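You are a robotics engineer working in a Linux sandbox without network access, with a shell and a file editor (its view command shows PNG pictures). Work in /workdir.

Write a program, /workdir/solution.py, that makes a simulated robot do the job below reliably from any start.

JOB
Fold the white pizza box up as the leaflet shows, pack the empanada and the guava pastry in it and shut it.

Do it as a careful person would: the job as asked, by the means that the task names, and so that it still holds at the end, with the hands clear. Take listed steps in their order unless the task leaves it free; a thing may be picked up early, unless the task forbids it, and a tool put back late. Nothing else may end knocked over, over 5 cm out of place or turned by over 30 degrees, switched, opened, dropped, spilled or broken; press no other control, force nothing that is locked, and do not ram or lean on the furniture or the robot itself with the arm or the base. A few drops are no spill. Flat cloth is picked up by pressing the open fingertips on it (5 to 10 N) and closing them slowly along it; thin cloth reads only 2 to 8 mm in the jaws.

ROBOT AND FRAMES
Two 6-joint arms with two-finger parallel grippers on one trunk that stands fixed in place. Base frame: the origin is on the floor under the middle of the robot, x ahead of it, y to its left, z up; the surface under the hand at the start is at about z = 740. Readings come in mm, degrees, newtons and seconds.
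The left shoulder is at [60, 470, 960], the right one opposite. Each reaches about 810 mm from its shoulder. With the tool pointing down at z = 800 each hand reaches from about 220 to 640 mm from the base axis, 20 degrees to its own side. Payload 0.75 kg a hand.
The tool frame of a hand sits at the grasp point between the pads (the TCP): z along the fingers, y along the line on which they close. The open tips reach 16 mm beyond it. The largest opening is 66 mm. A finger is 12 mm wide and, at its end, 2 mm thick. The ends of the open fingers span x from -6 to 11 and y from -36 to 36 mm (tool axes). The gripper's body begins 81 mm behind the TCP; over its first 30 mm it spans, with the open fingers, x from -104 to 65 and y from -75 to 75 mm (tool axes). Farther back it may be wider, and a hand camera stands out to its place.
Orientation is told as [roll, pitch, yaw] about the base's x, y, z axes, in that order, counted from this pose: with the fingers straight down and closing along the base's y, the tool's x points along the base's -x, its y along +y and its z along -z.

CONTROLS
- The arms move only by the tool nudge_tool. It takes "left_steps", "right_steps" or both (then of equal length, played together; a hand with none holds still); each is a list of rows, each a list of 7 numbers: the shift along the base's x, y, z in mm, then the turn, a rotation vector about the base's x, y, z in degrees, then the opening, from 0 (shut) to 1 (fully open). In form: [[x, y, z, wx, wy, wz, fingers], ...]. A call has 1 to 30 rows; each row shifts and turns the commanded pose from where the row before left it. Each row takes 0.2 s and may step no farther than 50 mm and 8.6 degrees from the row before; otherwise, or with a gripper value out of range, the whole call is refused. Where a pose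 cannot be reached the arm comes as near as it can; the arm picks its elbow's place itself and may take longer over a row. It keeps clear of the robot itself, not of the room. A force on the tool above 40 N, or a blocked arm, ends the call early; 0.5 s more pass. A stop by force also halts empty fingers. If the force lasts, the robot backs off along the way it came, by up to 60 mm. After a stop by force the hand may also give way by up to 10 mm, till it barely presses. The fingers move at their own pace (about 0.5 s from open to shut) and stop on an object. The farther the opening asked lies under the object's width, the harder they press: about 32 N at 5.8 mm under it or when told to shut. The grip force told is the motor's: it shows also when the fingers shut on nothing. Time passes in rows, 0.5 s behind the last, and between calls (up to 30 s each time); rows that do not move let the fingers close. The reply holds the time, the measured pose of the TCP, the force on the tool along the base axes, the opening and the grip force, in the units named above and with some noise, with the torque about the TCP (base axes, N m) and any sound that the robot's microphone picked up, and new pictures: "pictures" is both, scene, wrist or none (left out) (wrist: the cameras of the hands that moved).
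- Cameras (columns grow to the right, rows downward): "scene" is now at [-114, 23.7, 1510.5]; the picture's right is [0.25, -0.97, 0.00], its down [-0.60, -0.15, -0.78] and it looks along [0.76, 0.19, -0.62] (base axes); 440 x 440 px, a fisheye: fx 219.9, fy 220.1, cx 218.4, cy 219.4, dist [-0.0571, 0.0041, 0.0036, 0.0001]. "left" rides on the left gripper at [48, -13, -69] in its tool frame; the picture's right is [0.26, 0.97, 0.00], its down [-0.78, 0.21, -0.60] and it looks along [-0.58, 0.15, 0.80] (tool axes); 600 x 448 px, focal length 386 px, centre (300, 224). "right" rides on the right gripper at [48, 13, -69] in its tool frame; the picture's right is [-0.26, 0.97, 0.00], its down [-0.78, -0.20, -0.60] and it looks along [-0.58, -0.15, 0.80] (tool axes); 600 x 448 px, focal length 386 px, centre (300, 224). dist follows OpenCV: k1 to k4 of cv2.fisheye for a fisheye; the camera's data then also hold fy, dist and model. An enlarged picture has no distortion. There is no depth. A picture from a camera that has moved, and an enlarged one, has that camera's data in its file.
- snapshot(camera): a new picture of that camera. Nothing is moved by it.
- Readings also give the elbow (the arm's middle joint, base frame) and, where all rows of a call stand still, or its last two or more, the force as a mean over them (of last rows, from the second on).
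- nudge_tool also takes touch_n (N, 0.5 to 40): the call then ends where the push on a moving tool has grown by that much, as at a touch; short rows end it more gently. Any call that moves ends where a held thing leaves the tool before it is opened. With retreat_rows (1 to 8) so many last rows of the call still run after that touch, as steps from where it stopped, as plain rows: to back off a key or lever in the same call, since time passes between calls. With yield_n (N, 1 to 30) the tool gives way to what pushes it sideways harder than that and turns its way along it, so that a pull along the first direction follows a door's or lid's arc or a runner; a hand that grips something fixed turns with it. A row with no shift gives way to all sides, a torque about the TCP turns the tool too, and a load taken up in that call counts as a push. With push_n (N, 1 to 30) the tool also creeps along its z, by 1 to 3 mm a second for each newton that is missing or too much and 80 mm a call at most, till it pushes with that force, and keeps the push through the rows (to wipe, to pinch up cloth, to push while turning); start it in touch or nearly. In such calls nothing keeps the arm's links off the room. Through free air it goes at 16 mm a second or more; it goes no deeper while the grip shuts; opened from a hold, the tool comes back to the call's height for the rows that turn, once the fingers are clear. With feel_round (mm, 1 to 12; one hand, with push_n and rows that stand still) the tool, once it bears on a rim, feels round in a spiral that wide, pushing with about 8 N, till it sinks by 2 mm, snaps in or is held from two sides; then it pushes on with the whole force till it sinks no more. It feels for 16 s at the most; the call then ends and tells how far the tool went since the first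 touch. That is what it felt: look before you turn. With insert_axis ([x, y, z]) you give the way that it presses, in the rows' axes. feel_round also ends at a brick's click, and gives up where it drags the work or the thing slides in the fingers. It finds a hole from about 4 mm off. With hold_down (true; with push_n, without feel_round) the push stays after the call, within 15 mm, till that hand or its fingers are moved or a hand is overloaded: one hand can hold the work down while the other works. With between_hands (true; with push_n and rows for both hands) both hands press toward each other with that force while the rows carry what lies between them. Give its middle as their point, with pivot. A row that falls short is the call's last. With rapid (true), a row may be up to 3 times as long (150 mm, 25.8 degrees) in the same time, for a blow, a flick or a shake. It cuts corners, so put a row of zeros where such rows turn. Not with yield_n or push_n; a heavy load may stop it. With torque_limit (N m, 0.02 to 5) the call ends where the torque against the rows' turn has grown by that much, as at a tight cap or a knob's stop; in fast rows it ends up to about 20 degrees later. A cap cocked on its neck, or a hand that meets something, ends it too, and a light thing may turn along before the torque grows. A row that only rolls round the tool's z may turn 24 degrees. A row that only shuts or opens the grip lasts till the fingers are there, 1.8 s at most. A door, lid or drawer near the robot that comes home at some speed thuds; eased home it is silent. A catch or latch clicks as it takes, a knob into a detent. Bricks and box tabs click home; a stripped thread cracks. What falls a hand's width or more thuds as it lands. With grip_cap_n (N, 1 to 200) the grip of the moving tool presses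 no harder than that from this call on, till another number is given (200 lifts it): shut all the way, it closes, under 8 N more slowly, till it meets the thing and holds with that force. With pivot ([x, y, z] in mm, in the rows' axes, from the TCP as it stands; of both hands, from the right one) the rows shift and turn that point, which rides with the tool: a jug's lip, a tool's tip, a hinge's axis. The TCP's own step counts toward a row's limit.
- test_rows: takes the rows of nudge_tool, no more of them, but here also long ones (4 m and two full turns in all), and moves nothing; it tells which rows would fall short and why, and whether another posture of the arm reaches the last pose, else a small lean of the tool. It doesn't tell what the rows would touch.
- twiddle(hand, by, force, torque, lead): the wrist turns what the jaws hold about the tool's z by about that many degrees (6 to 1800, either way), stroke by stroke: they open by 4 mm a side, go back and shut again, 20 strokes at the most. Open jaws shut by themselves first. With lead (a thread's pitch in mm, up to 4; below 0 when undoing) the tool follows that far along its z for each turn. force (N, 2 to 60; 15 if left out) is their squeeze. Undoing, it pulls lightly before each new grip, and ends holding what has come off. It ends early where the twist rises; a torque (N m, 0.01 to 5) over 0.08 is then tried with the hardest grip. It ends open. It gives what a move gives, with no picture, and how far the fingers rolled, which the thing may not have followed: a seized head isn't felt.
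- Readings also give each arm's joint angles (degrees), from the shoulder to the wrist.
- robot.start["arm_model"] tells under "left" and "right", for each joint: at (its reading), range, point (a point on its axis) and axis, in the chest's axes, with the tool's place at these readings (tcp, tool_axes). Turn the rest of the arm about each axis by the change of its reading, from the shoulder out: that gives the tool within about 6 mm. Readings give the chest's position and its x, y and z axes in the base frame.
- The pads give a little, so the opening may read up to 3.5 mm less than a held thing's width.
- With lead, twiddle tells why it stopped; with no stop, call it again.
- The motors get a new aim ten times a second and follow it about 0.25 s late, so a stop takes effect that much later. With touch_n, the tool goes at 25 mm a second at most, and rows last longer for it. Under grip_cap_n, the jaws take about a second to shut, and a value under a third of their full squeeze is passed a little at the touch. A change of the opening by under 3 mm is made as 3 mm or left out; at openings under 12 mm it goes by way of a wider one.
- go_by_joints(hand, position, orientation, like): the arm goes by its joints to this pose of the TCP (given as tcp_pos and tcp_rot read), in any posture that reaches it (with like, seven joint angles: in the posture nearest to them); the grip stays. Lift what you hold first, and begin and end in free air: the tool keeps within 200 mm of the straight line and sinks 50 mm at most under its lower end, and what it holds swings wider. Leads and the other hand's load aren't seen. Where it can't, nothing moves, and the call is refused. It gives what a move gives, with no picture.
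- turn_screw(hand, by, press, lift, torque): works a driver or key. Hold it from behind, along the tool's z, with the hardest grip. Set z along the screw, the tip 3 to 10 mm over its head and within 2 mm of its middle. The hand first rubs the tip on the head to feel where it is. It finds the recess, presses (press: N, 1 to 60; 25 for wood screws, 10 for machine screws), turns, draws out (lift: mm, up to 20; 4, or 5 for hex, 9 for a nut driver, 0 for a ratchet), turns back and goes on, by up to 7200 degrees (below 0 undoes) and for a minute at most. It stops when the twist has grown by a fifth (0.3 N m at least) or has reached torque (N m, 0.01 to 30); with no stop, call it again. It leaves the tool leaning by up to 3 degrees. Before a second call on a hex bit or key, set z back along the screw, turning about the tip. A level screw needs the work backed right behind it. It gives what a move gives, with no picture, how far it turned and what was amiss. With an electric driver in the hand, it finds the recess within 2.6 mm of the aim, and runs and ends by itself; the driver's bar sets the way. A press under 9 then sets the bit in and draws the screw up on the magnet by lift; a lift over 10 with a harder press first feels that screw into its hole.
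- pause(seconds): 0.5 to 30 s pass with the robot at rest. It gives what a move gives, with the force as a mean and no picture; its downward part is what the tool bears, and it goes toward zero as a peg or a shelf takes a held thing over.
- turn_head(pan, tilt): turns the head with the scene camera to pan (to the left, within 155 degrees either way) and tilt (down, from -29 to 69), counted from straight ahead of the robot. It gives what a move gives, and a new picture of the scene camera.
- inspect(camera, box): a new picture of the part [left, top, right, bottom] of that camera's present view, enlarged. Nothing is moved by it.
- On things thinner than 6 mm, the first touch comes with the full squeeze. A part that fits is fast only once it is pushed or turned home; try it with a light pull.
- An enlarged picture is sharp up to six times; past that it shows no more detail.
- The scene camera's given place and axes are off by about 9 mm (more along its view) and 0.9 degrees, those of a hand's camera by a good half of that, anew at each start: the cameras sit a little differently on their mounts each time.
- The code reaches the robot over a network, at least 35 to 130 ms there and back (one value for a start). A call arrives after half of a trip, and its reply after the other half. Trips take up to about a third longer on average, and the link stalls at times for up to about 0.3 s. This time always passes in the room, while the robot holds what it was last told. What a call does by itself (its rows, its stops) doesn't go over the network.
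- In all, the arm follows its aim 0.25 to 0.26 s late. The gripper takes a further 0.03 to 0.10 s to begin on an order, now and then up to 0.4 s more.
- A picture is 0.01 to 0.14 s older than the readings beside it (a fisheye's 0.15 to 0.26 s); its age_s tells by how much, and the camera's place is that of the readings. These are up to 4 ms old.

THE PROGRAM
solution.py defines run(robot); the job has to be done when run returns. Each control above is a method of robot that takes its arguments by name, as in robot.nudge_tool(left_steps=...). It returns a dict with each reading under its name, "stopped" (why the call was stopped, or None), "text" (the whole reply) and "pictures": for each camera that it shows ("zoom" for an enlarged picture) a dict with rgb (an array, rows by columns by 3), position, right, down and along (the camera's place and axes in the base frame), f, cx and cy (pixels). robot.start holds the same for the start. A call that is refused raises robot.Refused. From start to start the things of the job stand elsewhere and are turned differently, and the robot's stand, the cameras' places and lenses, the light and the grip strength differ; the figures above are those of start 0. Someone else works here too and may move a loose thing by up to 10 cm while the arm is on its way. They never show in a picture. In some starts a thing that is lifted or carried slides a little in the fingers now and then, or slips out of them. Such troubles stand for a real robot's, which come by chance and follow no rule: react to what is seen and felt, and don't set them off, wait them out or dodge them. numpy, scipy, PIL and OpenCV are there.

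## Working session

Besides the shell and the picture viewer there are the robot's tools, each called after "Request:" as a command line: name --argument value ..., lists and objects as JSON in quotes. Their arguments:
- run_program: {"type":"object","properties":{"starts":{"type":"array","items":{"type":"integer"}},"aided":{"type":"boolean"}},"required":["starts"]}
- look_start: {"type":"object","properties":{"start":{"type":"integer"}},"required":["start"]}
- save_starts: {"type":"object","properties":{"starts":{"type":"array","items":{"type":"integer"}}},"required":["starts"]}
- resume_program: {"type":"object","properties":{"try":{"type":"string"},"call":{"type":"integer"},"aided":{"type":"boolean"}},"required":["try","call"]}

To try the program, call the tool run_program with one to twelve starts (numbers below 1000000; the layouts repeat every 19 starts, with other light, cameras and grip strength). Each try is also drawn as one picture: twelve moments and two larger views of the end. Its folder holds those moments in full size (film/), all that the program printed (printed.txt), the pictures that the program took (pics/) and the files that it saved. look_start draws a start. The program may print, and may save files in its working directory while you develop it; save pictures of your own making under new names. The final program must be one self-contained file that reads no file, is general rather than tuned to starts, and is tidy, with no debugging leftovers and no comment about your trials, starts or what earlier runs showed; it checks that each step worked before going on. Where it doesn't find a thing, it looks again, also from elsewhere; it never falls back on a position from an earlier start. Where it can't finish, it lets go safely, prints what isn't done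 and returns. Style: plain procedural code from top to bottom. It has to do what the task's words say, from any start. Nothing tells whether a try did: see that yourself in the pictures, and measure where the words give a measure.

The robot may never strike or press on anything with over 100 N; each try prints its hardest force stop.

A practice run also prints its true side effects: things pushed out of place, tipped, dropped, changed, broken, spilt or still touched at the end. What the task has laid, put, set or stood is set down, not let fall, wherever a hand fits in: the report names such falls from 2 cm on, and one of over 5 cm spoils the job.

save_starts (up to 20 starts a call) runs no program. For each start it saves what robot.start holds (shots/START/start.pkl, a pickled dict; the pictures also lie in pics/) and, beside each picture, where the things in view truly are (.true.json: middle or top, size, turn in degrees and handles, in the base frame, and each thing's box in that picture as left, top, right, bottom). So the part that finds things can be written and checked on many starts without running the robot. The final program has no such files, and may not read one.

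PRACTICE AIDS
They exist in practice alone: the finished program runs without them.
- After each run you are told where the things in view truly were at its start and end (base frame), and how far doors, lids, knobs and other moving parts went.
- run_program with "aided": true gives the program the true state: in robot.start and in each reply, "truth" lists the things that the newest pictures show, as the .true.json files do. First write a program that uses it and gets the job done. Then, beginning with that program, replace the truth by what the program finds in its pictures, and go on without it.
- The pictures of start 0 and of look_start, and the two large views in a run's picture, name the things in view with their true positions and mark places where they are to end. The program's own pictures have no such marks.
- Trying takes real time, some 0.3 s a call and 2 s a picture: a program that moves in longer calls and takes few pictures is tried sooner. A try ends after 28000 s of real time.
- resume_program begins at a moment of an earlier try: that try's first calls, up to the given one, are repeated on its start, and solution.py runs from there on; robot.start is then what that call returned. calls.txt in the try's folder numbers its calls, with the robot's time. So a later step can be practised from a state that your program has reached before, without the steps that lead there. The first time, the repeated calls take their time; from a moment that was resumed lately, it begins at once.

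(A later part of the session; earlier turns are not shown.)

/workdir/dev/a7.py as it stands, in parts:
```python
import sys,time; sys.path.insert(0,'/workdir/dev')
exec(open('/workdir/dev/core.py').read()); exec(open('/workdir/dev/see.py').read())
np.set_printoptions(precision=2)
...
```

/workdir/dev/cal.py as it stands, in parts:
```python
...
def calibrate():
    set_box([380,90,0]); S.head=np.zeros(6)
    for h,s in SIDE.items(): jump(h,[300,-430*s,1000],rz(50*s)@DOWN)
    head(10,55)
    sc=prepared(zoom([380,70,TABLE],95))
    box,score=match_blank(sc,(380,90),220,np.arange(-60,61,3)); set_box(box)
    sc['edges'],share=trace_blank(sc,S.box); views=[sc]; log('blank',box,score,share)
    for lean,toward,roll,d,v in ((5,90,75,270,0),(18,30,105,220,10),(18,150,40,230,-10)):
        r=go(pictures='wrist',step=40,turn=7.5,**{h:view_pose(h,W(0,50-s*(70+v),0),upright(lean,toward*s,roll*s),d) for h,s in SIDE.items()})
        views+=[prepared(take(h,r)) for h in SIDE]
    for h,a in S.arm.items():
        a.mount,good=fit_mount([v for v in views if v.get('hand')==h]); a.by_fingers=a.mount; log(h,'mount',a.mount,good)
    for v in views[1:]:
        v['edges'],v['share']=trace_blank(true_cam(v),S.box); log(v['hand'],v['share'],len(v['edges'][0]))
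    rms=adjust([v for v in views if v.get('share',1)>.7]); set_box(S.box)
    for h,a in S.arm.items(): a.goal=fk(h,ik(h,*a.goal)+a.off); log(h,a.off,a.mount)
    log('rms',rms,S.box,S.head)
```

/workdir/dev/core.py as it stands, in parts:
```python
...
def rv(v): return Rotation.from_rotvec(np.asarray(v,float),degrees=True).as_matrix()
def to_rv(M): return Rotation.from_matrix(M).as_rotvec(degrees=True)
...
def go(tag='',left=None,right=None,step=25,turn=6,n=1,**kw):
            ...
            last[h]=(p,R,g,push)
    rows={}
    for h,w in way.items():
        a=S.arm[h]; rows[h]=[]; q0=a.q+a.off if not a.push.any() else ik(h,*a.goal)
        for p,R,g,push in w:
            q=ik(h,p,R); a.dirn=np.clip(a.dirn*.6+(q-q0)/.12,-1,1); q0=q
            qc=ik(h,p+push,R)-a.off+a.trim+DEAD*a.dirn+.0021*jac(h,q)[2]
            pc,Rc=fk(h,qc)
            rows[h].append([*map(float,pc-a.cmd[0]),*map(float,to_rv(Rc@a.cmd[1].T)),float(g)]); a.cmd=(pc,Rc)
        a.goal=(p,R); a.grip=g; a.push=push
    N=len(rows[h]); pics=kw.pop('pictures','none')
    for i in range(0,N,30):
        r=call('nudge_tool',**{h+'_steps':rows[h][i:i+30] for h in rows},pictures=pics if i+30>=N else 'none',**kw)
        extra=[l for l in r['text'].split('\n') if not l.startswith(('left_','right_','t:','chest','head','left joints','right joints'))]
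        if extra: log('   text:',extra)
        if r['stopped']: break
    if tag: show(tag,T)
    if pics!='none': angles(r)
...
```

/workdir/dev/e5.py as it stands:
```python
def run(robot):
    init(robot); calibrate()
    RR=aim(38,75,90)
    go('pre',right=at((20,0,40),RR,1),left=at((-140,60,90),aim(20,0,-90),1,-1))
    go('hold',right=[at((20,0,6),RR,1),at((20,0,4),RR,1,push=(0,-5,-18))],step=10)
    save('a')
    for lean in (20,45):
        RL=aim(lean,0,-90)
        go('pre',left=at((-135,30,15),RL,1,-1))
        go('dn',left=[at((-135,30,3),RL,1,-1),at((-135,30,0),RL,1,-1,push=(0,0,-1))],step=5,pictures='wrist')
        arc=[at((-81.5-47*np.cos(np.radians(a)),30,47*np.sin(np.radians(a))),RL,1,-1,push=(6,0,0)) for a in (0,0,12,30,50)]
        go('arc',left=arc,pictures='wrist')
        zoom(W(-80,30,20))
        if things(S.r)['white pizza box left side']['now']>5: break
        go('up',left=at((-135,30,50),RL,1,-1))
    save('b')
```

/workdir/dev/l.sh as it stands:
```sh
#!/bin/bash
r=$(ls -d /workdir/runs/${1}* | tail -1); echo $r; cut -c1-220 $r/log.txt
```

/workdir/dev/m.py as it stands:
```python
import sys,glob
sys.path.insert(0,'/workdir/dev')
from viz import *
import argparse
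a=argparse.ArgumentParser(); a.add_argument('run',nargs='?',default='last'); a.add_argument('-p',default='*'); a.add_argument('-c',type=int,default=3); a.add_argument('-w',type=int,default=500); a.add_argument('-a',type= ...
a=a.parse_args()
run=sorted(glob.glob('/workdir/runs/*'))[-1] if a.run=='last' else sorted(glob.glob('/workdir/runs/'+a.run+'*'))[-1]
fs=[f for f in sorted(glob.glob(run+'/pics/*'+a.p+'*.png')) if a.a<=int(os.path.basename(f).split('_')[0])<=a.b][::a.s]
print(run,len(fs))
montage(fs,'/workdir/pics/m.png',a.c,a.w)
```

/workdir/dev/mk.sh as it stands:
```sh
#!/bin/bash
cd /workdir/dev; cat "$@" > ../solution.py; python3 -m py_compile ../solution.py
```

View /workdir/pics/m.png

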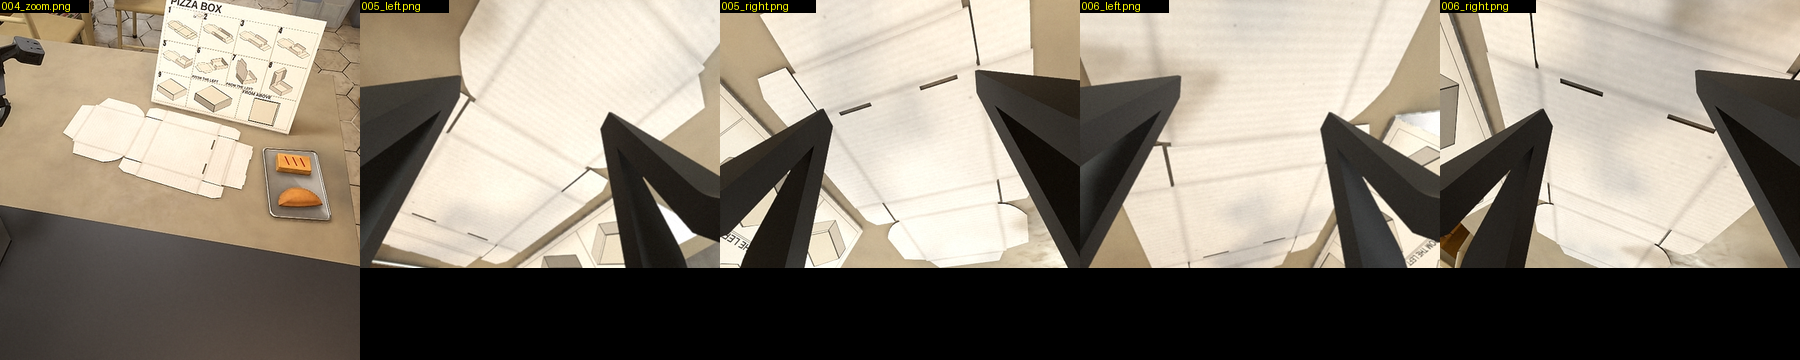

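```bash
cd /workdir; python3 - <<'E'
s=open('dev/core.py').read()
s=s.replace("""            rows[h].append([*map(float,pc-a.cmd[0]),*map(float,to_rv(Rc@a.cmd[1].T)),float(g)]); a.cmd=(pc,Rc)
""","""            d,t=pc-a.cmd[0],to_rv(Rc@a.cmd[1].T); f=1/max(1,np.linalg.norm(d)/49.5,np.linalg.norm(t)/8.5)
            rows[h].append([*map(float,d*f),*map(float,t*f),float(g)]); a.cmd=(a.cmd[0]+d*f,rv(t*f)@a.cmd[1])
""")
open('dev/core.py','w').write(s)
s=open('dev/cal.py').read()
s=s.replace("(5,90,75,270,0),(18,30,105,220,10),(18,150,40,230,-10)","(5,90,75,300,0),(12,30,105,260,10),(12,150,40,260,-10)")
open('dev/cal.py','w').write(s)
E
dev/mk.sh core.py see.py cal.py e5.py
```

```text
(no output)
```

Request:
run_program --starts '[0]' --aided true

```text
start 0: the program ran to its end; ended at 30 s after 19 calls; force stops 0; side effects: takeout is still touched; picture: runs/009_start0/film.png
truly, at the start (base frame, mm): white pizza box middle [483.0, 73.0, 741.0], turned -9.0 degrees; empanada middle [377.0, -240.0, 755.0], turned -78.0 degrees; white pizza box inside top [484.0, 75.0, 743.0], turned -9.0 degrees; guava pastry middle [477.0, -230.0, 755.0], turned -88.0 degrees; white pizza box left side middle [379.0, 90.0, 741.0], turned to 0.0 degrees (shut 90.0, open 0.0); white pizza box left back ear middle [397.0, 199.0, 741.0], turned to 0.0 degrees (shut 90.0, open 0.0); small baking sheet middle [427.0, -235.0, 744.0], turned -84.0 degrees; white pizza box left front ear middle [361.0, -21.0, 741.0], turned to -0.0 degrees (shut 90.0, open 0.0); white pizza box back wall middle [501.0, 183.0, 741.0], turned to -0.0 degrees (shut 90.0, open 0.0); white pizza box front wall middle [466.0, -36.0, 741.0], turned to -0.0 degrees (shut 90.0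, open 0.0); white pizza box left lid wing middle [425.0, 305.0, 741.0], turned to 0.0 degrees (shut 90.0, open 0.0); white pizza box inner wall middle [457.0, -90.0, 741.0], turned to 0.0 degrees (shut 90.0, open 0.0); white pizza box wall top middle [461.0, -63.0, 741.0], turned to -0.0 degrees (shut 90.0, open 0.0); white pizza box lid middle [518.0, 287.0, 741.0], turned to 0.0 degrees (shut 90.0, open 0.0); white pizza box right side middle [588.0, 56.0, 741.0], turned to 0.0 degrees (shut 90.0, open 0.0); white pizza box right back ear middle [605.0, 165.0, 741.0], turned to 0.0 degrees (shut 90.0, open 0.0)
truly, at the end (base frame, mm): white pizza box middle [486.0, 75.0, 741.0], turned -9.0 degrees; empanada middle [377.0, -240.0, 755.0], turned -78.0 degrees; white pizza box inside top [486.0, 77.0, 743.0], turned -9.0 degrees; guava pastry middle [477.0, -230.0, 755.0], turned -88.0 degrees; white pizza box right side middle [590.0, 58.0, 741.0], turned to 0.0 degrees (shut 90.0, open 0.0); white pizza box left side middle [382.0, 92.0, 742.0], turned to 0.5 degrees (shut 90.0, open 0.0); white pizza box front wall middle [468.0, -34.0, 741.0], turned to -0.0 degrees (shut 90.0, open 0.0); white pizza box back wall middle [504.0, 184.0, 741.0], turned to 0.0 degrees (shut 90.0, open 0.0); white pizza box right front ear middle [572.0, -53.0, 742.0], turned to -0.0 degrees (shut 90.0, open 0.0); white pizza box wall top middle [463.0, -61.0, 742.0], turned to -0.0 degrees (shut 90.0, open 0.0); white pizza box right back ear middle [608.0, 167.0, 742.0], turned to 0.0 degrees (shut 90.0, open 0.0); white pizza box inner wall middle [459.0, -88.0, 742.0], turned to -0.0 degrees (shut 90.0, open 0.0); white pizza box left front ear middle [364.0, -19.0, 742.0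], turned to 0.0 degrees (shut 90.0, open 0.0); white pizza box lid middle [521.0, 288.0, 741.0], turned to -0.0 degrees (shut 90.0, open 0.0); pizza box leaflet middle [718.0, -28.0, 873.0], turned -98.0 degrees; white pizza box right lid wing middle [616.0, 276.0, 742.0], turned to 0.0 degrees (shut 90.0, open 0.0)
truly, parts that move: white pizza box left side turns from 90 (shut) to 0 (open) degrees: 0 at the start, 0 to 0.7 on the way, 0.5 at the end; white pizza box left back ear turns from 90 (shut) to 0 (open) degrees: 0 at the start, 0 to 0 on the way, 0 at the end; white pizza box left front ear turns from 90 (shut) to 0 (open) degrees: -0 at the start, -0 to -0 on the way, 0 at the end; white pizza box back wall turns from 90 (shut) to 0 (open) degrees: -0 at the start, -0 to -0 on the way, 0 at the end; white pizza box front wall turns from 90 (shut) to 0 (open) degrees: -0 at the start, -0 to -0 on the way, -0 at the end; white pizza box left lid wing turns from 90 (shut) to 0 (open) degrees: 0 at the start, 0 to 0 on the way, 0 at the end; white pizza box inner wall turns from 90 (shut) to 0 (open) degrees: 0 at the start, 0 to 0 on the way, -0 at the end; white pizza box wall top turns from 90 (shut) to 0 (open) degrees: -0 at the start, -0 to -0 on the way, -0 at the end
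```

```bash
cd /workdir; dev/l.sh; python3 dev/m.py -c 4 -w 400 -a 8
```

```text
/workdir/runs/009_start0
1 jump l at [-78.6 339.  255.1] err [ 1.4 -1.  -4.9] F [ 8.7 -2.6  3.6] w 66.0 reach 343 
2 jump r at [ -79.2 -519.1  254.7] err [ 0.8  0.9 -5.3] F [8.  1.9 3.1] w 66.0 reach 343 
     > 4 box ([483.0, 73.0, 741.0], -9.0, 0) RS? RBE? LFE? RFE? FW? WT? IW?
blank [488.  72.  -9.] 255.78768920898438 1.0
     > 5 box ([483.0, 73.0, 741.0], -9.0, 0) RS? RBE? RW?
     > 6 box ([483.0, 73.0, 741.0], -9.0, 0) LS? RS? RBE?
     > 7 box ([483.0, 73.0, 741.0], -9.0, 0) RS? RBE?
left mount [ 4.1  1.5 -5.3  0.   0.4 -0.1] 1.0
right mount [ 2.9  1.3 -4.3  0.1  0.1  0.3] 1.0
left 1.0 347
right 0.9974358974358974 389
left 0.2949438202247191 105
right 0.9840255591054313 308
left 0.9727272727272728 214
right 0.9508928571428571 213
left [ 1.8  0.4 -0.2 -6.5  1.   2.3] [ 3.6  0.9 -5.5 -0.3  0.8 -0.1]
right [ 2.2  2.6 -3.8 -3.8  2.8  3.6] [ 3.1  1.6 -4.2  0.4 -0.2  0.3]
rms 1.788425123546945 [478.5  80.6 -10.2] [-10.2   8.7  -2.1  -0.   -0.2  -0. ]
8 pre l at [-139.7   60.    88.7] err [ 0.3 -0.  -1.3] F [ 8.4 -6.2 -2.7] w 66.0 reach 400 
8 pre r at [22.2  2.7 46.3] err [2.2 2.7 6.3] F [-10.8 -12.8   2.8] w 66.0 reach 575 
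9 hold r at [23.9  6.   6.9] err [3.9 6.  2.9] F [3.8 3.5 9.6] w 66.0 reach 576 
SAVED a call 9
10 pre l at [-132.8   29.    15.9] err [ 2.2 -1.   0.9] F [-6.6  6.4  3.2] w 66.0 reach 415 
11 dn l at [-133.7   30.4    0.3] err [1.3 0.4 0.3] F [-5.1  3.   8.9] w 66.0 reach 415 
     > 11 box ([485.0, 75.0, 741.0], -9.0, 0) FLAP? RW?
12 arc l at [-105.8   30.    33.2] err [ 5.9 -0.  -2.8] F [-2.6  1.1 -6.5] w 66.0 reach 438 
     > 12 box ([486.0, 75.0, 741.0], -9.0, 0) LS=1 FLAP? RW?
     > 13 box ([486.0, 75.0, 741.0], -9.0, 0) LS=1 FLAP? RW?
14 up l at [-134.6   31.3   47.4] err [ 0.4  1.3 -2.6] F [ 8.8 -7.2 -4.5] w 66.0 reach 417 
15 pre l at [-134.6   30.2   14.9] err [ 0.4  0.2 -0.1] F [ 2.2 -1.8  3.1] w 66.0 reach 357 
16 dn l at [-133.5   28.9    1.3] err [ 1.5 -1.1  1.3] F [-6.5  5.7  6. ] w 66.0 reach 359 
     > 16 box ([486.0, 75.0, 741.0], -9.0, 0) LS=1 FLAP? RW?
17 arc l at [-105.3   29.2   34.3] err [ 6.4 -0.8 -1.7] F [-1.4  1.  -5.4] w 66.0 reach 375 
     > 17 box ([486.0, 75.0, 741.0], -9.0, 0) FLAP? RW?
     > 18 box ([486.0, 75.0, 741.0], -9.0, 0) FLAP? RW?
19 up l at [-133.6   31.    48.9] err [ 1.4  1.  -1.1] F [ 7.1 -6.2 -6.6] w 66.0 reach 356 
SAVED b call 19
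/workdir/runs/009_start0 6
```

View /workdir/pics/m.png

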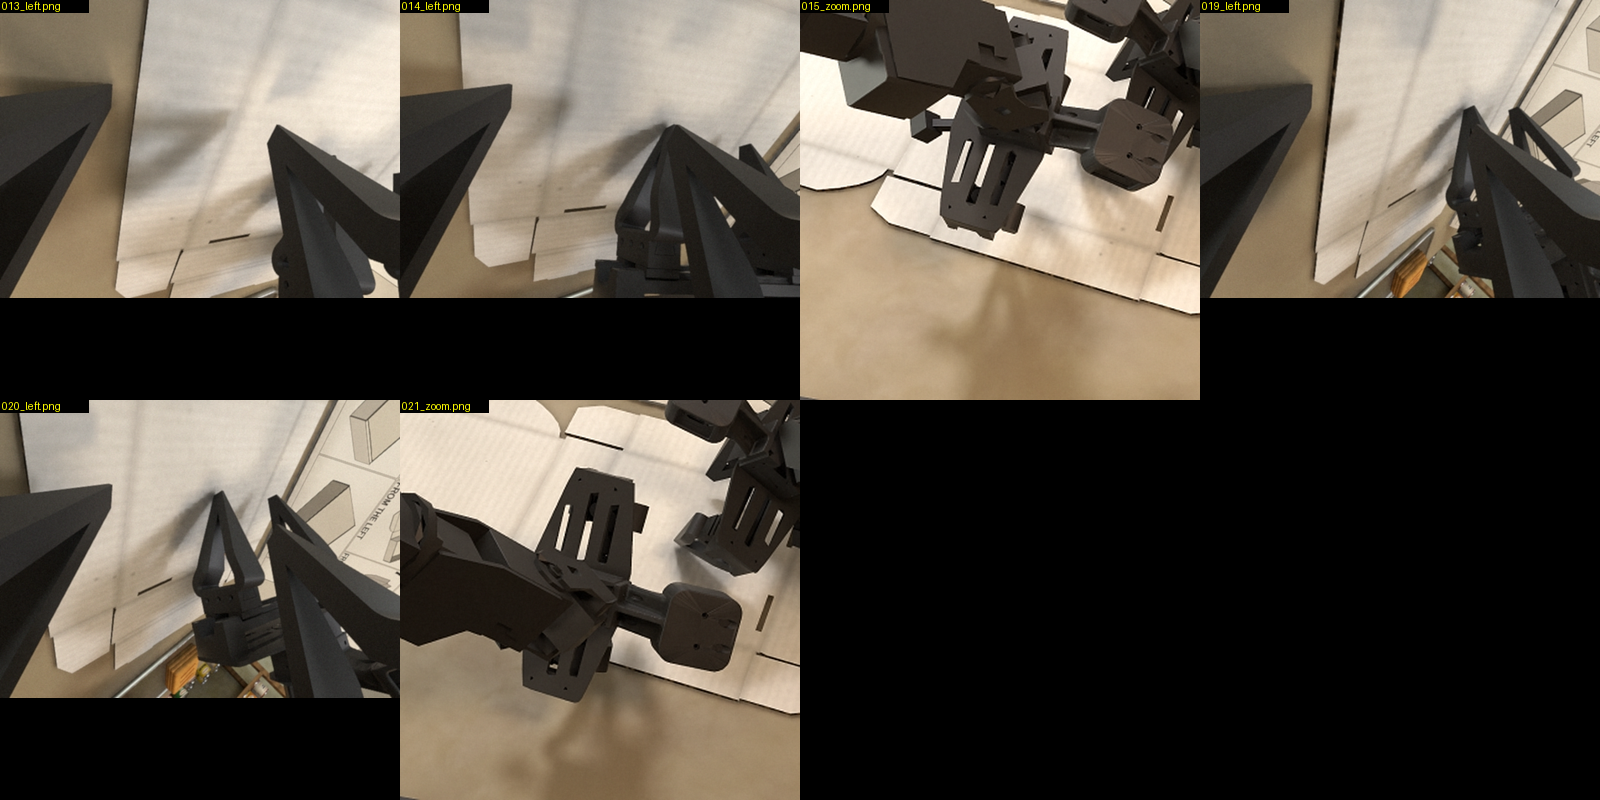

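```bash
cd /workdir; ls; ls dev runs; cat dev/core.py
```

```text
__pycache__
dev
pics
runs
shots
solution.py
start0
tools_dump.py
dev:
a1.py
a2.py
a3.py
a4.py
a5.py
a6.py
a7.py
cal.py
core.py
e1.py
e2.py
e3.py
e4.py
e5.py
fit12.pkl
kin.py
l.sh
lib0.py
m.py
mk.sh
see.py
viz.py

runs:
002_start0
003_start9
004_start8
005_start8
006_start12
007_start12
008_start0
009_start0
import pickle
import numpy as np
import cv2
from scipy.ndimage import map_coordinates
from scipy.optimize import least_squares
from scipy.spatial.transform import Rotation
np.set_printoptions(precision=1,suppress=True,linewidth=200)
def log(*a):
    with open('log.txt','a') as f: f.write(' '.join(map(str,a))+'\n')
SIDE={'left':-1.,'right':1.}
DOWN=np.diag([-1.,1,-1])
def rv(v): return Rotation.from_rotvec(np.asarray(v,float),degrees=True).as_matrix()
def to_rv(M): return Rotation.from_matrix(M).as_rotvec(degrees=True)
def rz(a):
    c,s=np.cos(np.radians(a)),np.sin(np.radians(a)); return np.array([[c,-s,0],[s,c,0],[0,0,1]])
def ry(a):
    c,s=np.cos(np.radians(a)),np.sin(np.radians(a)); return np.array([[c,0,s],[0,1,0],[-s,0,c]])
def rx(a):
    c,s=np.cos(np.radians(a)),np.sin(np.radians(a)); return np.array([[1,0,0],[0,c,-s],[0,s,c]])
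def chain(h,q):
    s=SIDE[h]; p0=np.array([60,-470*s,960.])
    A=rz(s*q[0]); B=A@ry(q[1]); p1=p0+B@[60,0,300]
    C=B@ry(q[2]); p2=p1+300*C[:,2]
    D=C@rz(s*q[3]); R=D@ry(q[4])@rz(s*q[5])
    return [p0,p0,p1,p2,p2,p2],[s*A[:,2],A[:,1],A[:,1],s*C[:,2],D[:,1],s*R[:,2]],p2+200*R[:,2],R
def fk(h,q): return chain(h,q)[2:]
def jac(h,q):
    P,A,p,R=chain(h,q)
    return np.array([np.r_[np.cross(a,p-o),a] for o,a in zip(P,A)]).T
def reach(h,p,R): return np.linalg.norm(p-200*R[:,2]-[60,-470*SIDE[h],960])
def ik(h,p,R):
    s=SIDE[h]; w=p-200*R[:,2]-[60,-470*s,960]
    r=np.hypot(w[0],w[1]); d=min(np.linalg.norm(w),605.9); L=np.hypot(60,300)
    q1=np.degrees(np.arctan2(w[1],w[0]))
    q2=np.degrees(np.arctan2(r,w[2])-np.arccos((L*L+d*d-9e4)/(2*L*d)))-11.3099
    q3=191.3099-np.degrees(np.arccos((L*L+9e4-d*d)/(600*L)))
    M=(rz(q1)@ry(q2+q3)).T@R
    return np.array([s*q1,q2,q3,*np.degrees([s*np.arctan2(M[1,2],M[0,2]),np.arccos(np.clip(M[2,2],-1,1)),s*np.arctan2(M[2,1],-M[2,0])])])
class S: pass
class Arm: pass
DEAD=np.array([.18,.93,.55,.25,.3,.22])
def read_pose(r,h): return np.array(r[h+'_tcp_pos'],float),Rotation.from_euler('xyz',r[h+'_tcp_rot'],degrees=True).as_matrix()@DOWN
def call(name,**kw):
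    r=getattr(S.robot,name)(**kw); S.n+=1
    if 'left_tcp_pos' in r:
        S.r=r
        for h,a in S.arm.items(): a.q=ik(h,*read_pose(r,h))
    return r
def init(robot):
    S.robot=robot; S.r=robot.start; S.n=0; S.arm={h:Arm() for h in SIDE}
    for h,a in S.arm.items():
        a.q=ik(h,*read_pose(S.r,h)); a.off=np.zeros(6); a.trim=np.zeros(6); a.dirn=np.zeros(6); a.grip=1.; a.push=np.zeros(3)
def save(name):
    pickle.dump({k:(v if k!='arm' else {h:vars(a) for h,a in v.items()}) for k,v in vars(S).items() if not k.startswith('_') and k not in('robot','r')},open(f'state_{name}.pkl','wb')); log('SAVED',name,'call',S.n)
def restore(robot,path):
    S.robot=robot; S.r=robot.start
    for k,v in pickle.load(open(path,'rb')).items():
        if k=='arm':
            S.arm={h:Arm() for h in v}
            for h in v: vars(S.arm[h]).update(v[h])
        else: setattr(S,k,v)
def pose(h): return fk(h,S.arm[h].q+S.arm[h].off)
def jump(h,p,R):
    a=S.arm[h]; a.cmd=fk(h,ik(h,np.array(p,float),R)-a.off); a.goal=(np.array(p,float),R); a.push=np.zeros(3)
    r=call('go_by_joints',hand=h,position=[float(x) for x in a.cmd[0]],orientation=[float(x) for x in Rotation.from_matrix(a.cmd[1]@DOWN).as_euler('xyz',degrees=True)],like=[float(x) for x in np.insert(ik(h,*a.cmd),2,0)])
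    show('jump',[h])
def show(tag,hs):
    for h in hs:
        a=S.arm[h]; p,R=pose(h); t=p+R@a.tip if hasattr(a,'tip') else p; g=a.goal[0]+a.goal[1]@a.tip if hasattr(a,'tip') else a.goal[0]
        log(S.n,tag,h[0],'at',S.B.T@(t-S.c),'err',S.B.T@(t-g),'F',S.B.T@np.array(S.r[h+'_wrist_force']),'w',S.r[h+'_grip_width'],'reach %.0f'%reach(h,p,R),S.r['stopped'] or '')
def go(tag='',left=None,right=None,step=25,turn=6,n=1,**kw):
    """targets: (tcp position, axes, grip, push offset[, point in the tool that goes straight])"""
    T={h:(t if isinstance(t,list) else [t]) for h,t in(('left',left),('right',right)) if t is not None}
    way={h:[] for h in T}; last={h:(*S.arm[h].goal,S.arm[h].grip,S.arm[h].push) for h in T}
    for i in range(max(len(t) for t in T.values())):
        k=n; nxt={}
        for h,t in T.items():
            p,R,g,push,tp=nxt[h]=t[min(i,len(t)-1)]
            p0,R0=last[h][:2]; S.arm[h].tip=tp
            k=max(k,int(np.ceil(max(np.linalg.norm(p+R@tp-p0-R0@tp)/step,np.linalg.norm(to_rv(R@R0.T))/turn)-1e-6)))
        for h,(p,R,g,push,tp) in nxt.items():
            p0,R0,g0,push0=last[h]; w=to_rv(R@R0.T)
            for f in np.arange(1,k+1)/k:
                Rf=rv(w*f)@R0
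                way[h].append(((p0+R0@tp)*(1-f)+(p+R@tp)*f-Rf@tp,Rf,g,push0*(1-f)+push*f))
            last[h]=(p,R,g,push)
    rows={}
    for h,w in way.items():
        a=S.arm[h]; rows[h]=[]; q0=a.q+a.off if not a.push.any() else ik(h,*a.goal)
        for p,R,g,push in w:
            q=ik(h,p,R); a.dirn=np.clip(a.dirn*.6+(q-q0)/.12,-1,1); q0=q
            qc=ik(h,p+push,R)-a.off+a.trim+DEAD*a.dirn+.0021*jac(h,q)[2]
            pc,Rc=fk(h,qc)
            d,t=pc-a.cmd[0],to_rv(Rc@a.cmd[1].T); f=1/max(1,np.linalg.norm(d)/49.5,np.linalg.norm(t)/8.5)
            rows[h].append([*map(float,d*f),*map(float,t*f),float(g)]); a.cmd=(a.cmd[0]+d*f,rv(t*f)@a.cmd[1])
        a.goal=(p,R); a.grip=g; a.push=push
    N=len(rows[h]); pics=kw.pop('pictures','none')
    for i in range(0,N,30):
        r=call('nudge_tool',**{h+'_steps':rows[h][i:i+30] for h in rows},pictures=pics if i+30>=N else 'none',**kw)
        extra=[l for l in r['text'].split('\n') if not l.startswith(('left_','right_','t:','chest','head','left joints','right joints'))]
        if extra: log('   text:',extra)
        if r['stopped']: break
    if tag: show(tag,T)
    if pics!='none': angles(r)
    return r
def project(c,P):
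    d=np.asarray(P,float)-c['position']
    x,y,z=d@c['right'],d@c['down'],d@c['along']
    if c.get('model')=='fisheye':
        r=np.hypot(x,y)+1e-9; th=np.arctan2(r,z); k=c['dist']
        td=th*(1+k[0]*th**2+k[1]*th**4+k[2]*th**6+k[3]*th**8)
        return np.stack([c['cx']+c['f']*td*x/r,c['cy']+c['fy']*td*y/r],-1)
    z=np.maximum(z,1.)
    return np.stack([c['cx']+c['f']*x/z,c['cy']+c['f']*y/z],-1)
def head(pan,tilt): S.scene=call('turn_head',pan=pan,tilt=tilt)['pictures']['scene']
def zoom(P,half=36):
    u,v=project(S.scene,P)
    r=call('inspect',camera='scene',box=[int(u-half),int(v-half),int(u+half),int(v+half)])
    angles(r)
    return r['pictures']['zoom']
def snap(h):
    r=call('snapshot',camera=h); angles(r); return r['pictures'][h]
SHORT={'left side':'LS','right side':'RS','left back ear':'LBE','right back ear':'RBE','left front ear':'LFE','right front ear':'RFE','back wall':'BW','front wall':'FW','wall top':'WT','inner wall':'IW','lid':'LID','lid flap':'FLAP','left lid wing':'LW','right lid wing':'RW'}
def things(r): return {x['name']:x for x in r.get('truth') or []}
def angles(r):
    T=things(r); b=T.get('white pizza box')
    if T: log('     >',S.n,'box',b and (b['centre'],b['yaw'],b['tilt']),' '.join(f"{k}={T[m]['now']:.0f}" if m in T else k+'?' for n,k in SHORT.items() for m in ['white pizza box '+n] if m not in T or abs(T[m]['now'])>.5))
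def W(u,v,z): return S.c+S.B@np.array([u,v,z],float)
def aim(lean,toward,roll):
    """the fingers lean by `lean` degrees toward the bearing `toward` in the box frame; roll is the hand's yaw before leaning"""
    return S.B@rv(rz(toward)@[0,-lean,0])@rz(roll)@DOWN
def at(P,R,g=0,side=0,push=(0,0,0)):
    tp=np.array([2.5,side*33*g,16.])
    return (W(*P)-R@tp,R,g,S.B@np.array(push,float),tp)
```

```bash
cd /workdir; cat dev/see.py; cat dev/cal.py; cat dev/e5.py; cat dev/mk.sh dev/l.sh dev/m.py
```

```text
TABLE=740.
CARD=2.9
HALF=[(61,334.5),(72.5,296),(77.5,295.5),(77.5,288),(116.5,273),(116.5,183),(110,170),(101,156.5),(91,146),(85,141.5),(77.5,140),(77.5,134),(81,134),(81,84),(84.5,84),(84.5,138),(117,138),(127.3,118),(127.3,83.5),(129,83.5),(129,-83),(127.3,-83),(127,-123),(116.5,-142),(84.5,-142),(84.5,-83),(82,-83),(82,-134.5),(78.5,-134.5),(75.5,-186),(61.5,-186),(60,-189),(29,-189),(27.5,-186)]
OUTLINE=np.array(HALF+[(-u,v) for u,v in HALF[::-1]])
SLOT=np.array([(26.5,-77),(26.5,-81.5),(63,-81.5),(63,-77)])
def rim(poly,step=4.):
    """Points along a polygon's edges, with the normals that point to the card's side."""
    P,N=[],[]
    for a,b in zip(poly,np.roll(poly,-1,0)):
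        L=np.linalg.norm(b-a); t=(b-a)/max(L,1e-6)
        for s in np.arange(2.5,L-2,step) if L>8 else []:
            P.append([*(a+t*s),CARD]); N.append([t[1],-t[0],0])
    return np.array(P),np.array(N)
RIM_P,RIM_N=(np.vstack(x) for x in zip(rim(OUTLINE),rim(SLOT),rim(SLOT[::-1]*[-1,1])))
RIM_FINE=(abs(abs(RIM_P[:,0])-83)<3)&(abs(RIM_P[:,1])<139)|(abs(RIM_P[:,0])<65)&(abs(RIM_P[:,1]+79)<5)
def placed(box,P):
    return np.asarray(P,float)@rz(box[2]).T+[box[0],box[1],TABLE]
def shifted(c,p,R):
    """The camera after a turn R about its own place and a shift p."""
    return dict(c,position=c['position']+p,right=R@c['right'],down=R@c['down'],along=R@c['along'])
def carried(c,old,new):
    """The camera after the frame that it rides on went from one pose to another."""
    R=new[1]@old[1].T
    return shifted(c,new[0]+R@(c['position']-old[0])-c['position'],R)
HOME_FRAME=(np.zeros(3),np.eye(3))
def take(h,r=None):
    r=r or call('snapshot',camera=h)
    c=carried(r['pictures'][h],read_pose(r,h),HOME_FRAME)
    return dict(c,hand=h,q=ik(h,*read_pose(r,h)))
def true_cam(c,off=None,mount=None):
    if 'hand' not in c:
        m=S.head if mount is None else mount
        return shifted(c,m[:3],rv(m[3:]))
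    a=S.arm[c['hand']]; m=a.mount if mount is None else mount
    return carried(shifted(c,m[:3],rv(m[3:])),HOME_FRAME,fk(c['hand'],c['q']+(a.off if off is None else off)))
def dark_parts(c):
    v=c['rgb'].max(2)
    m=cv2.morphologyEx((v<.36*np.percentile(v,92)).astype(np.uint8),cv2.MORPH_OPEN,np.ones((11,11)))
    return cv2.dilate(m,np.ones((7,7)))
def prepared(c):
    if 'white' not in c:
        b=cv2.GaussianBlur(c['rgb'][...,2].astype(np.float32),(0,0),.8)
        c['white']=b*200/np.percentile(b,92); c['dark']=dark_parts(c)
    return c
def top_view(c,img,xs,ys,z):
    X,Y=np.meshgrid(xs,ys,indexing='ij'); P=np.stack([X,Y,0*X+z],-1)
    uv=project(c,P).astype(np.float32); h,w=img.shape[:2]
    seen=(uv>2).all(-1)&(uv<[w-3,h-3]).all(-1)&((P-c['position'])@c['along']>20)
    return cv2.remap(img,uv[...,0],uv[...,1],cv2.INTER_LINEAR),seen
def match_blank(c,centre,span,yaws):
    """Best place and yaw of the flat blank's outline in a picture, within span of centre."""
    s=3.; n=int((span+350)/s); xs=centre[0]+np.arange(-n,n+1)*s; ys=centre[1]+np.arange(-n,n+1)*s
    white,seen=top_view(c,c['white'],xs,ys,TABLE+CARD); dark,_=top_view(c,c['dark'],xs,ys,TABLE+CARD)
    good=cv2.erode((seen&(dark==0)).astype(np.uint8),np.ones((5,5)))
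    white=cv2.GaussianBlur(white,(0,0),1.)
    g=np.stack(np.gradient(white),-1)*good[...,None]; m=np.linalg.norm(g,axis=-1,keepdims=True)
    g=cv2.GaussianBlur((g*m/(m*m+25)).astype(np.float32),(0,0),1.5)
    best=(-1e9,); k=int(350/s)
    for yaw in yaws:
        T=np.zeros((2*k+1,2*k+1,2),np.float32); ij=np.round((RIM_P[~RIM_FINE]@rz(yaw).T)[:,:2]/s).astype(int)+k
        np.add.at(T,(ij[:,0],ij[:,1]),(RIM_N[~RIM_FINE]@rz(yaw).T)[:,:2])
        score=cv2.matchTemplate(g,T,cv2.TM_CCORR); i,j=np.unravel_index(score.argmax(),score.shape)
        best=max(best,(float(score[i,j]),xs[i+k],ys[j+k],yaw))
    return np.array(best[1:]),best[0]
def find_edges(c,X,N,T,w,img=None,least=10):
    """For model points X (tangent T, brighter toward N) the nearest edge in the picture, within w pixels."""
    uv=project(c,X); t=project(c,X+T)-uv; n=np.c_[t[:,1],-t[:,0]]/(np.linalg.norm(t,axis=1)[:,None]+1e-9)
    n*=np.where(((project(c,X+N)-uv)*n).sum(1)<0,-1,1)[:,None]
    s=np.arange(-w-1,w+1.1,.5); Q=uv[:,None]+n[:,None]*s[None,:,None]; at=[Q[...,1],Q[...,0]]
    v=map_coordinates(c['white'] if img is None else img,at,order=1,cval=np.nan)
    bad=np.isnan(v)|(map_coordinates(c['dark'],at,order=0,cval=1)>0 if img is None else False)
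    g=np.where(bad[:,4:]|bad[:,:-4],0,v[:,4:]-v[:,:-4]); s=s[2:-2]; i=np.arange(len(g))
    k=np.clip((g*np.exp(-.5*(s/w)**2)).argmax(1),1,len(s)-2)
    seen=~bad[:,len(s)//2+2]&((X-c['position'])@c['along']>30)
    off=s[k]+np.clip(.25*(g[i,k-1]-g[i,k+1])/np.minimum(g[i,k-1]-2*g[i,k]+g[i,k+1],-1e-6),-.5,.5)
    return uv+n*off[:,None],n,seen&(g[i,k]>least),seen
def misfit(c,X,uv,n): return ((project(c,X)-uv)*n).sum(1)
def trace_blank(c,box,wide=True):
    """Lays the outline on a picture; gives the edge points that agree with it, and their share of those in view."""
    X=placed(box,RIM_P); N=RIM_N@rz(box[2]).T; T=np.cross(N,[0,0,1]); x=np.zeros(6)
    if wide:
        found,_=match_blank(c,box[:2],60,box[2]+np.arange(-10,10.1,2))
        c=carried(c,(placed(found,[0,0,0]),rz(found[2])),(placed(box,[0,0,0]),rz(box[2])))
    for w in (24,16,10,6,4,3) if wide else (8,5,3):
        uv,n,ok,seen=find_edges(shifted(c,x[:3],rv(x[3:])),X,N,T,w); ok&=~RIM_FINE|(w<7)
        x=least_squares(lambda y:np.r_[misfit(shifted(c,y[:3],rv(y[3:])),X[ok],uv[ok],n[ok]),y[:3]/20,y[3:]/4],x,loss='cauchy',f_scale=max(.7,w/6),max_nfev=15).x
    ok&=abs(misfit(shifted(c,x[:3],rv(x[3:])),X,uv,n))<1.5
    return (RIM_P[ok],uv[ok],n[ok]),ok.sum()/max(seen.sum(),150)
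def finger_edges():
    X,N,T=[],[],[]
    for s in(-1,1):
        a,b=np.array([-1.53,33*s,16]),np.array([8.29,33*s,16])
        for p,d,n in((a,b-a,[0,0,1]),(a,[-10.5,2.8*s,-30],[-1,0,0]),(b+[0,2*s,0],[4.5,9.4*s,-22],[.3,s,.5])):
            for f in np.linspace(.15,.9,12): X.append(p+f*np.array(d)); N.append(n); T.append(np.array(d)/np.linalg.norm(d))
    return np.array(X),np.array(N,float),np.array(T)
def fit_mount(views):
    """How a hand's camera sits on its mount, from the open fingers, which stand still in all its pictures."""
    c=views[0]; X,N,T=finger_edges()
    img=cv2.GaussianBlur(np.mean([v['rgb'].mean(2) for v in views],0).astype(np.float32),(0,0),.8)
    img=np.sqrt(img/np.percentile(img,90))*200; best=None
    for z in(-8,0,8):
        x=np.array([0,0,z,0,0,0.])
        for w in(60,45,30,18,10,5,3):
            uv,n,ok,_=find_edges(shifted(c,x[:3],rv(x[3:])),X,N,T,w,img,8)
            x=least_squares(lambda y:np.r_[misfit(shifted(c,y[:3],rv(y[3:])),X[ok],uv[ok],n[ok]),y[:3]/8,y[3:]/.6*(1+w/4)],x,loss='soft_l1',f_scale=max(.5,w/10)).x
        good=(ok&(abs(misfit(shifted(c,x[:3],rv(x[3:])),X,uv,n))<1)).mean()
        if best is None or good>best[1]: best=(x,good)
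        if good>.9: break
    return best
def adjust(views):
    """Joint offsets, camera mounts and the blank's place that explain all traced outlines at once."""
    hands=list(SIDE); X=finger_edges()[0][[0,11,36,47]]
    def unpack(x): return x[:3],x[3:9],{h:(x[9+12*i:15+12*i],x[15+12*i:21+12*i]) for i,h in enumerate(hands)}
    def tips(c,m): return (X-c['position']-m[:3])@rv(m[3:])
    first={v['hand']:v for v in views if 'hand' in v}
    def residuals(x):
        box,head,arms=unpack(x); out=[head[:3]/7,head[3:]/.7]
        for v in views:
            cam=true_cam(v,*arms[v['hand']]) if 'hand' in v else true_cam(v,mount=head)
            P,uv,n=v['edges']; out.append(misfit(cam,placed(box,P),uv,n)*.3)
        for h,(off,m) in arms.items():
            out+=[off/[.8,.6,.8,1.5,1.5,2.],m[3:]/.35]
            out.append((tips(first[h],m)-tips(first[h],S.arm[h].by_fingers)).ravel()/.25 if h in first else m[:3])
        return np.concatenate(out)
    x=least_squares(residuals,np.r_[S.box,S.head,*[np.r_[S.arm[h].off,S.arm[h].mount] for h in hands]],max_nfev=12)
    S.box,S.head,arms=unpack(x.x)
    for h in hands: S.arm[h].off,S.arm[h].mount=arms[h]
    return np.sqrt(np.mean(x.fun**2))/.3
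def upright(lean,toward,roll): return rv(rz(toward)@[0,-lean,0])@rz(roll)@DOWN
def set_box(box):
    S.box=np.array(box,float); S.c=placed(S.box,[0,0,0]); S.B=rz(S.box[2])
def free(p,R,g=1.): return (np.array(p,float),R,g,np.zeros(3),np.zeros(3))
def view_pose(h,P,R,d):
    s=SIDE[h]; return free(P-R@(np.array([-.58,-.15*s,.8])*d+[48,13*s,-69]),R)
def calibrate():
    set_box([380,90,0]); S.head=np.zeros(6)
    for h,s in SIDE.items(): jump(h,[300,-430*s,1000],rz(50*s)@DOWN)
    head(10,55)
    sc=prepared(zoom([380,70,TABLE],95))
    box,score=match_blank(sc,(380,90),220,np.arange(-60,61,3)); set_box(box)
    sc['edges'],share=trace_blank(sc,S.box); views=[sc]; log('blank',box,score,share)
    for lean,toward,roll,d,v in ((5,90,75,300,0),(12,30,105,260,10),(12,150,40,260,-10)):
        r=go(pictures='wrist',step=40,turn=7.5,**{h:view_pose(h,W(0,50-s*(70+v),0),upright(lean,toward*s,roll*s),d) for h,s in SIDE.items()})
        views+=[prepared(take(h,r)) for h in SIDE]
    for h,a in S.arm.items():
        a.mount,good=fit_mount([v for v in views if v.get('hand')==h]); a.by_fingers=a.mount; log(h,'mount',a.mount,good)
    for v in views[1:]:
        v['edges'],v['share']=trace_blank(true_cam(v),S.box); log(v['hand'],v['share'],len(v['edges'][0]))
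    rms=adjust([v for v in views if v.get('share',1)>.7]); set_box(S.box)
    for h,a in S.arm.items(): a.goal=fk(h,ik(h,*a.goal)+a.off); log(h,a.off,a.mount)
    log('rms',rms,S.box,S.head)
def run(robot):
    init(robot); calibrate()
    RR=aim(38,75,90)
    go('pre',right=at((20,0,40),RR,1),left=at((-140,60,90),aim(20,0,-90),1,-1))
    go('hold',right=[at((20,0,6),RR,1),at((20,0,4),RR,1,push=(0,-5,-18))],step=10)
    save('a')
    for lean in (20,45):
        RL=aim(lean,0,-90)
        go('pre',left=at((-135,30,15),RL,1,-1))
        go('dn',left=[at((-135,30,3),RL,1,-1),at((-135,30,0),RL,1,-1,push=(0,0,-1))],step=5,pictures='wrist')
        arc=[at((-81.5-47*np.cos(np.radians(a)),30,47*np.sin(np.radians(a))),RL,1,-1,push=(6,0,0)) for a in (0,0,12,30,50)]
        go('arc',left=arc,pictures='wrist')
        zoom(W(-80,30,20))
        if things(S.r)['white pizza box left side']['now']>5: break
        go('up',left=at((-135,30,50),RL,1,-1))
    save('b')
#!/bin/bash
cd /workdir/dev; cat "$@" > ../solution.py; python3 -m py_compile ../solution.py
#!/bin/bash
r=$(ls -d /workdir/runs/${1}* | tail -1); echo $r; cut -c1-220 $r/log.txt
import sys,glob
sys.path.insert(0,'/workdir/dev')
from viz import *
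import argparse
a=argparse.ArgumentParser(); a.add_argument('run',nargs='?',default='last'); a.add_argument('-p',default='*'); a.add_argument('-c',type=int,default=3); a.add_argument('-w',type=int,default=500); a.add_argument('-a',type=int,default=1); a.add_argument('-b',type=int,default=9999); a.add_argument('-s',type=int,default=1)
a=a.parse_args()
run=sorted(glob.glob('/workdir/runs/*'))[-1] if a.run=='last' else sorted(glob.glob('/workdir/runs/'+a.run+'*'))[-1]
fs=[f for f in sorted(glob.glob(run+'/pics/*'+a.p+'*.png')) if a.a<=int(os.path.basename(f).split('_')[0])<=a.b][::a.s]
print(run,len(fs))
montage(fs,'/workdir/pics/m.png',a.c,a.w)
```

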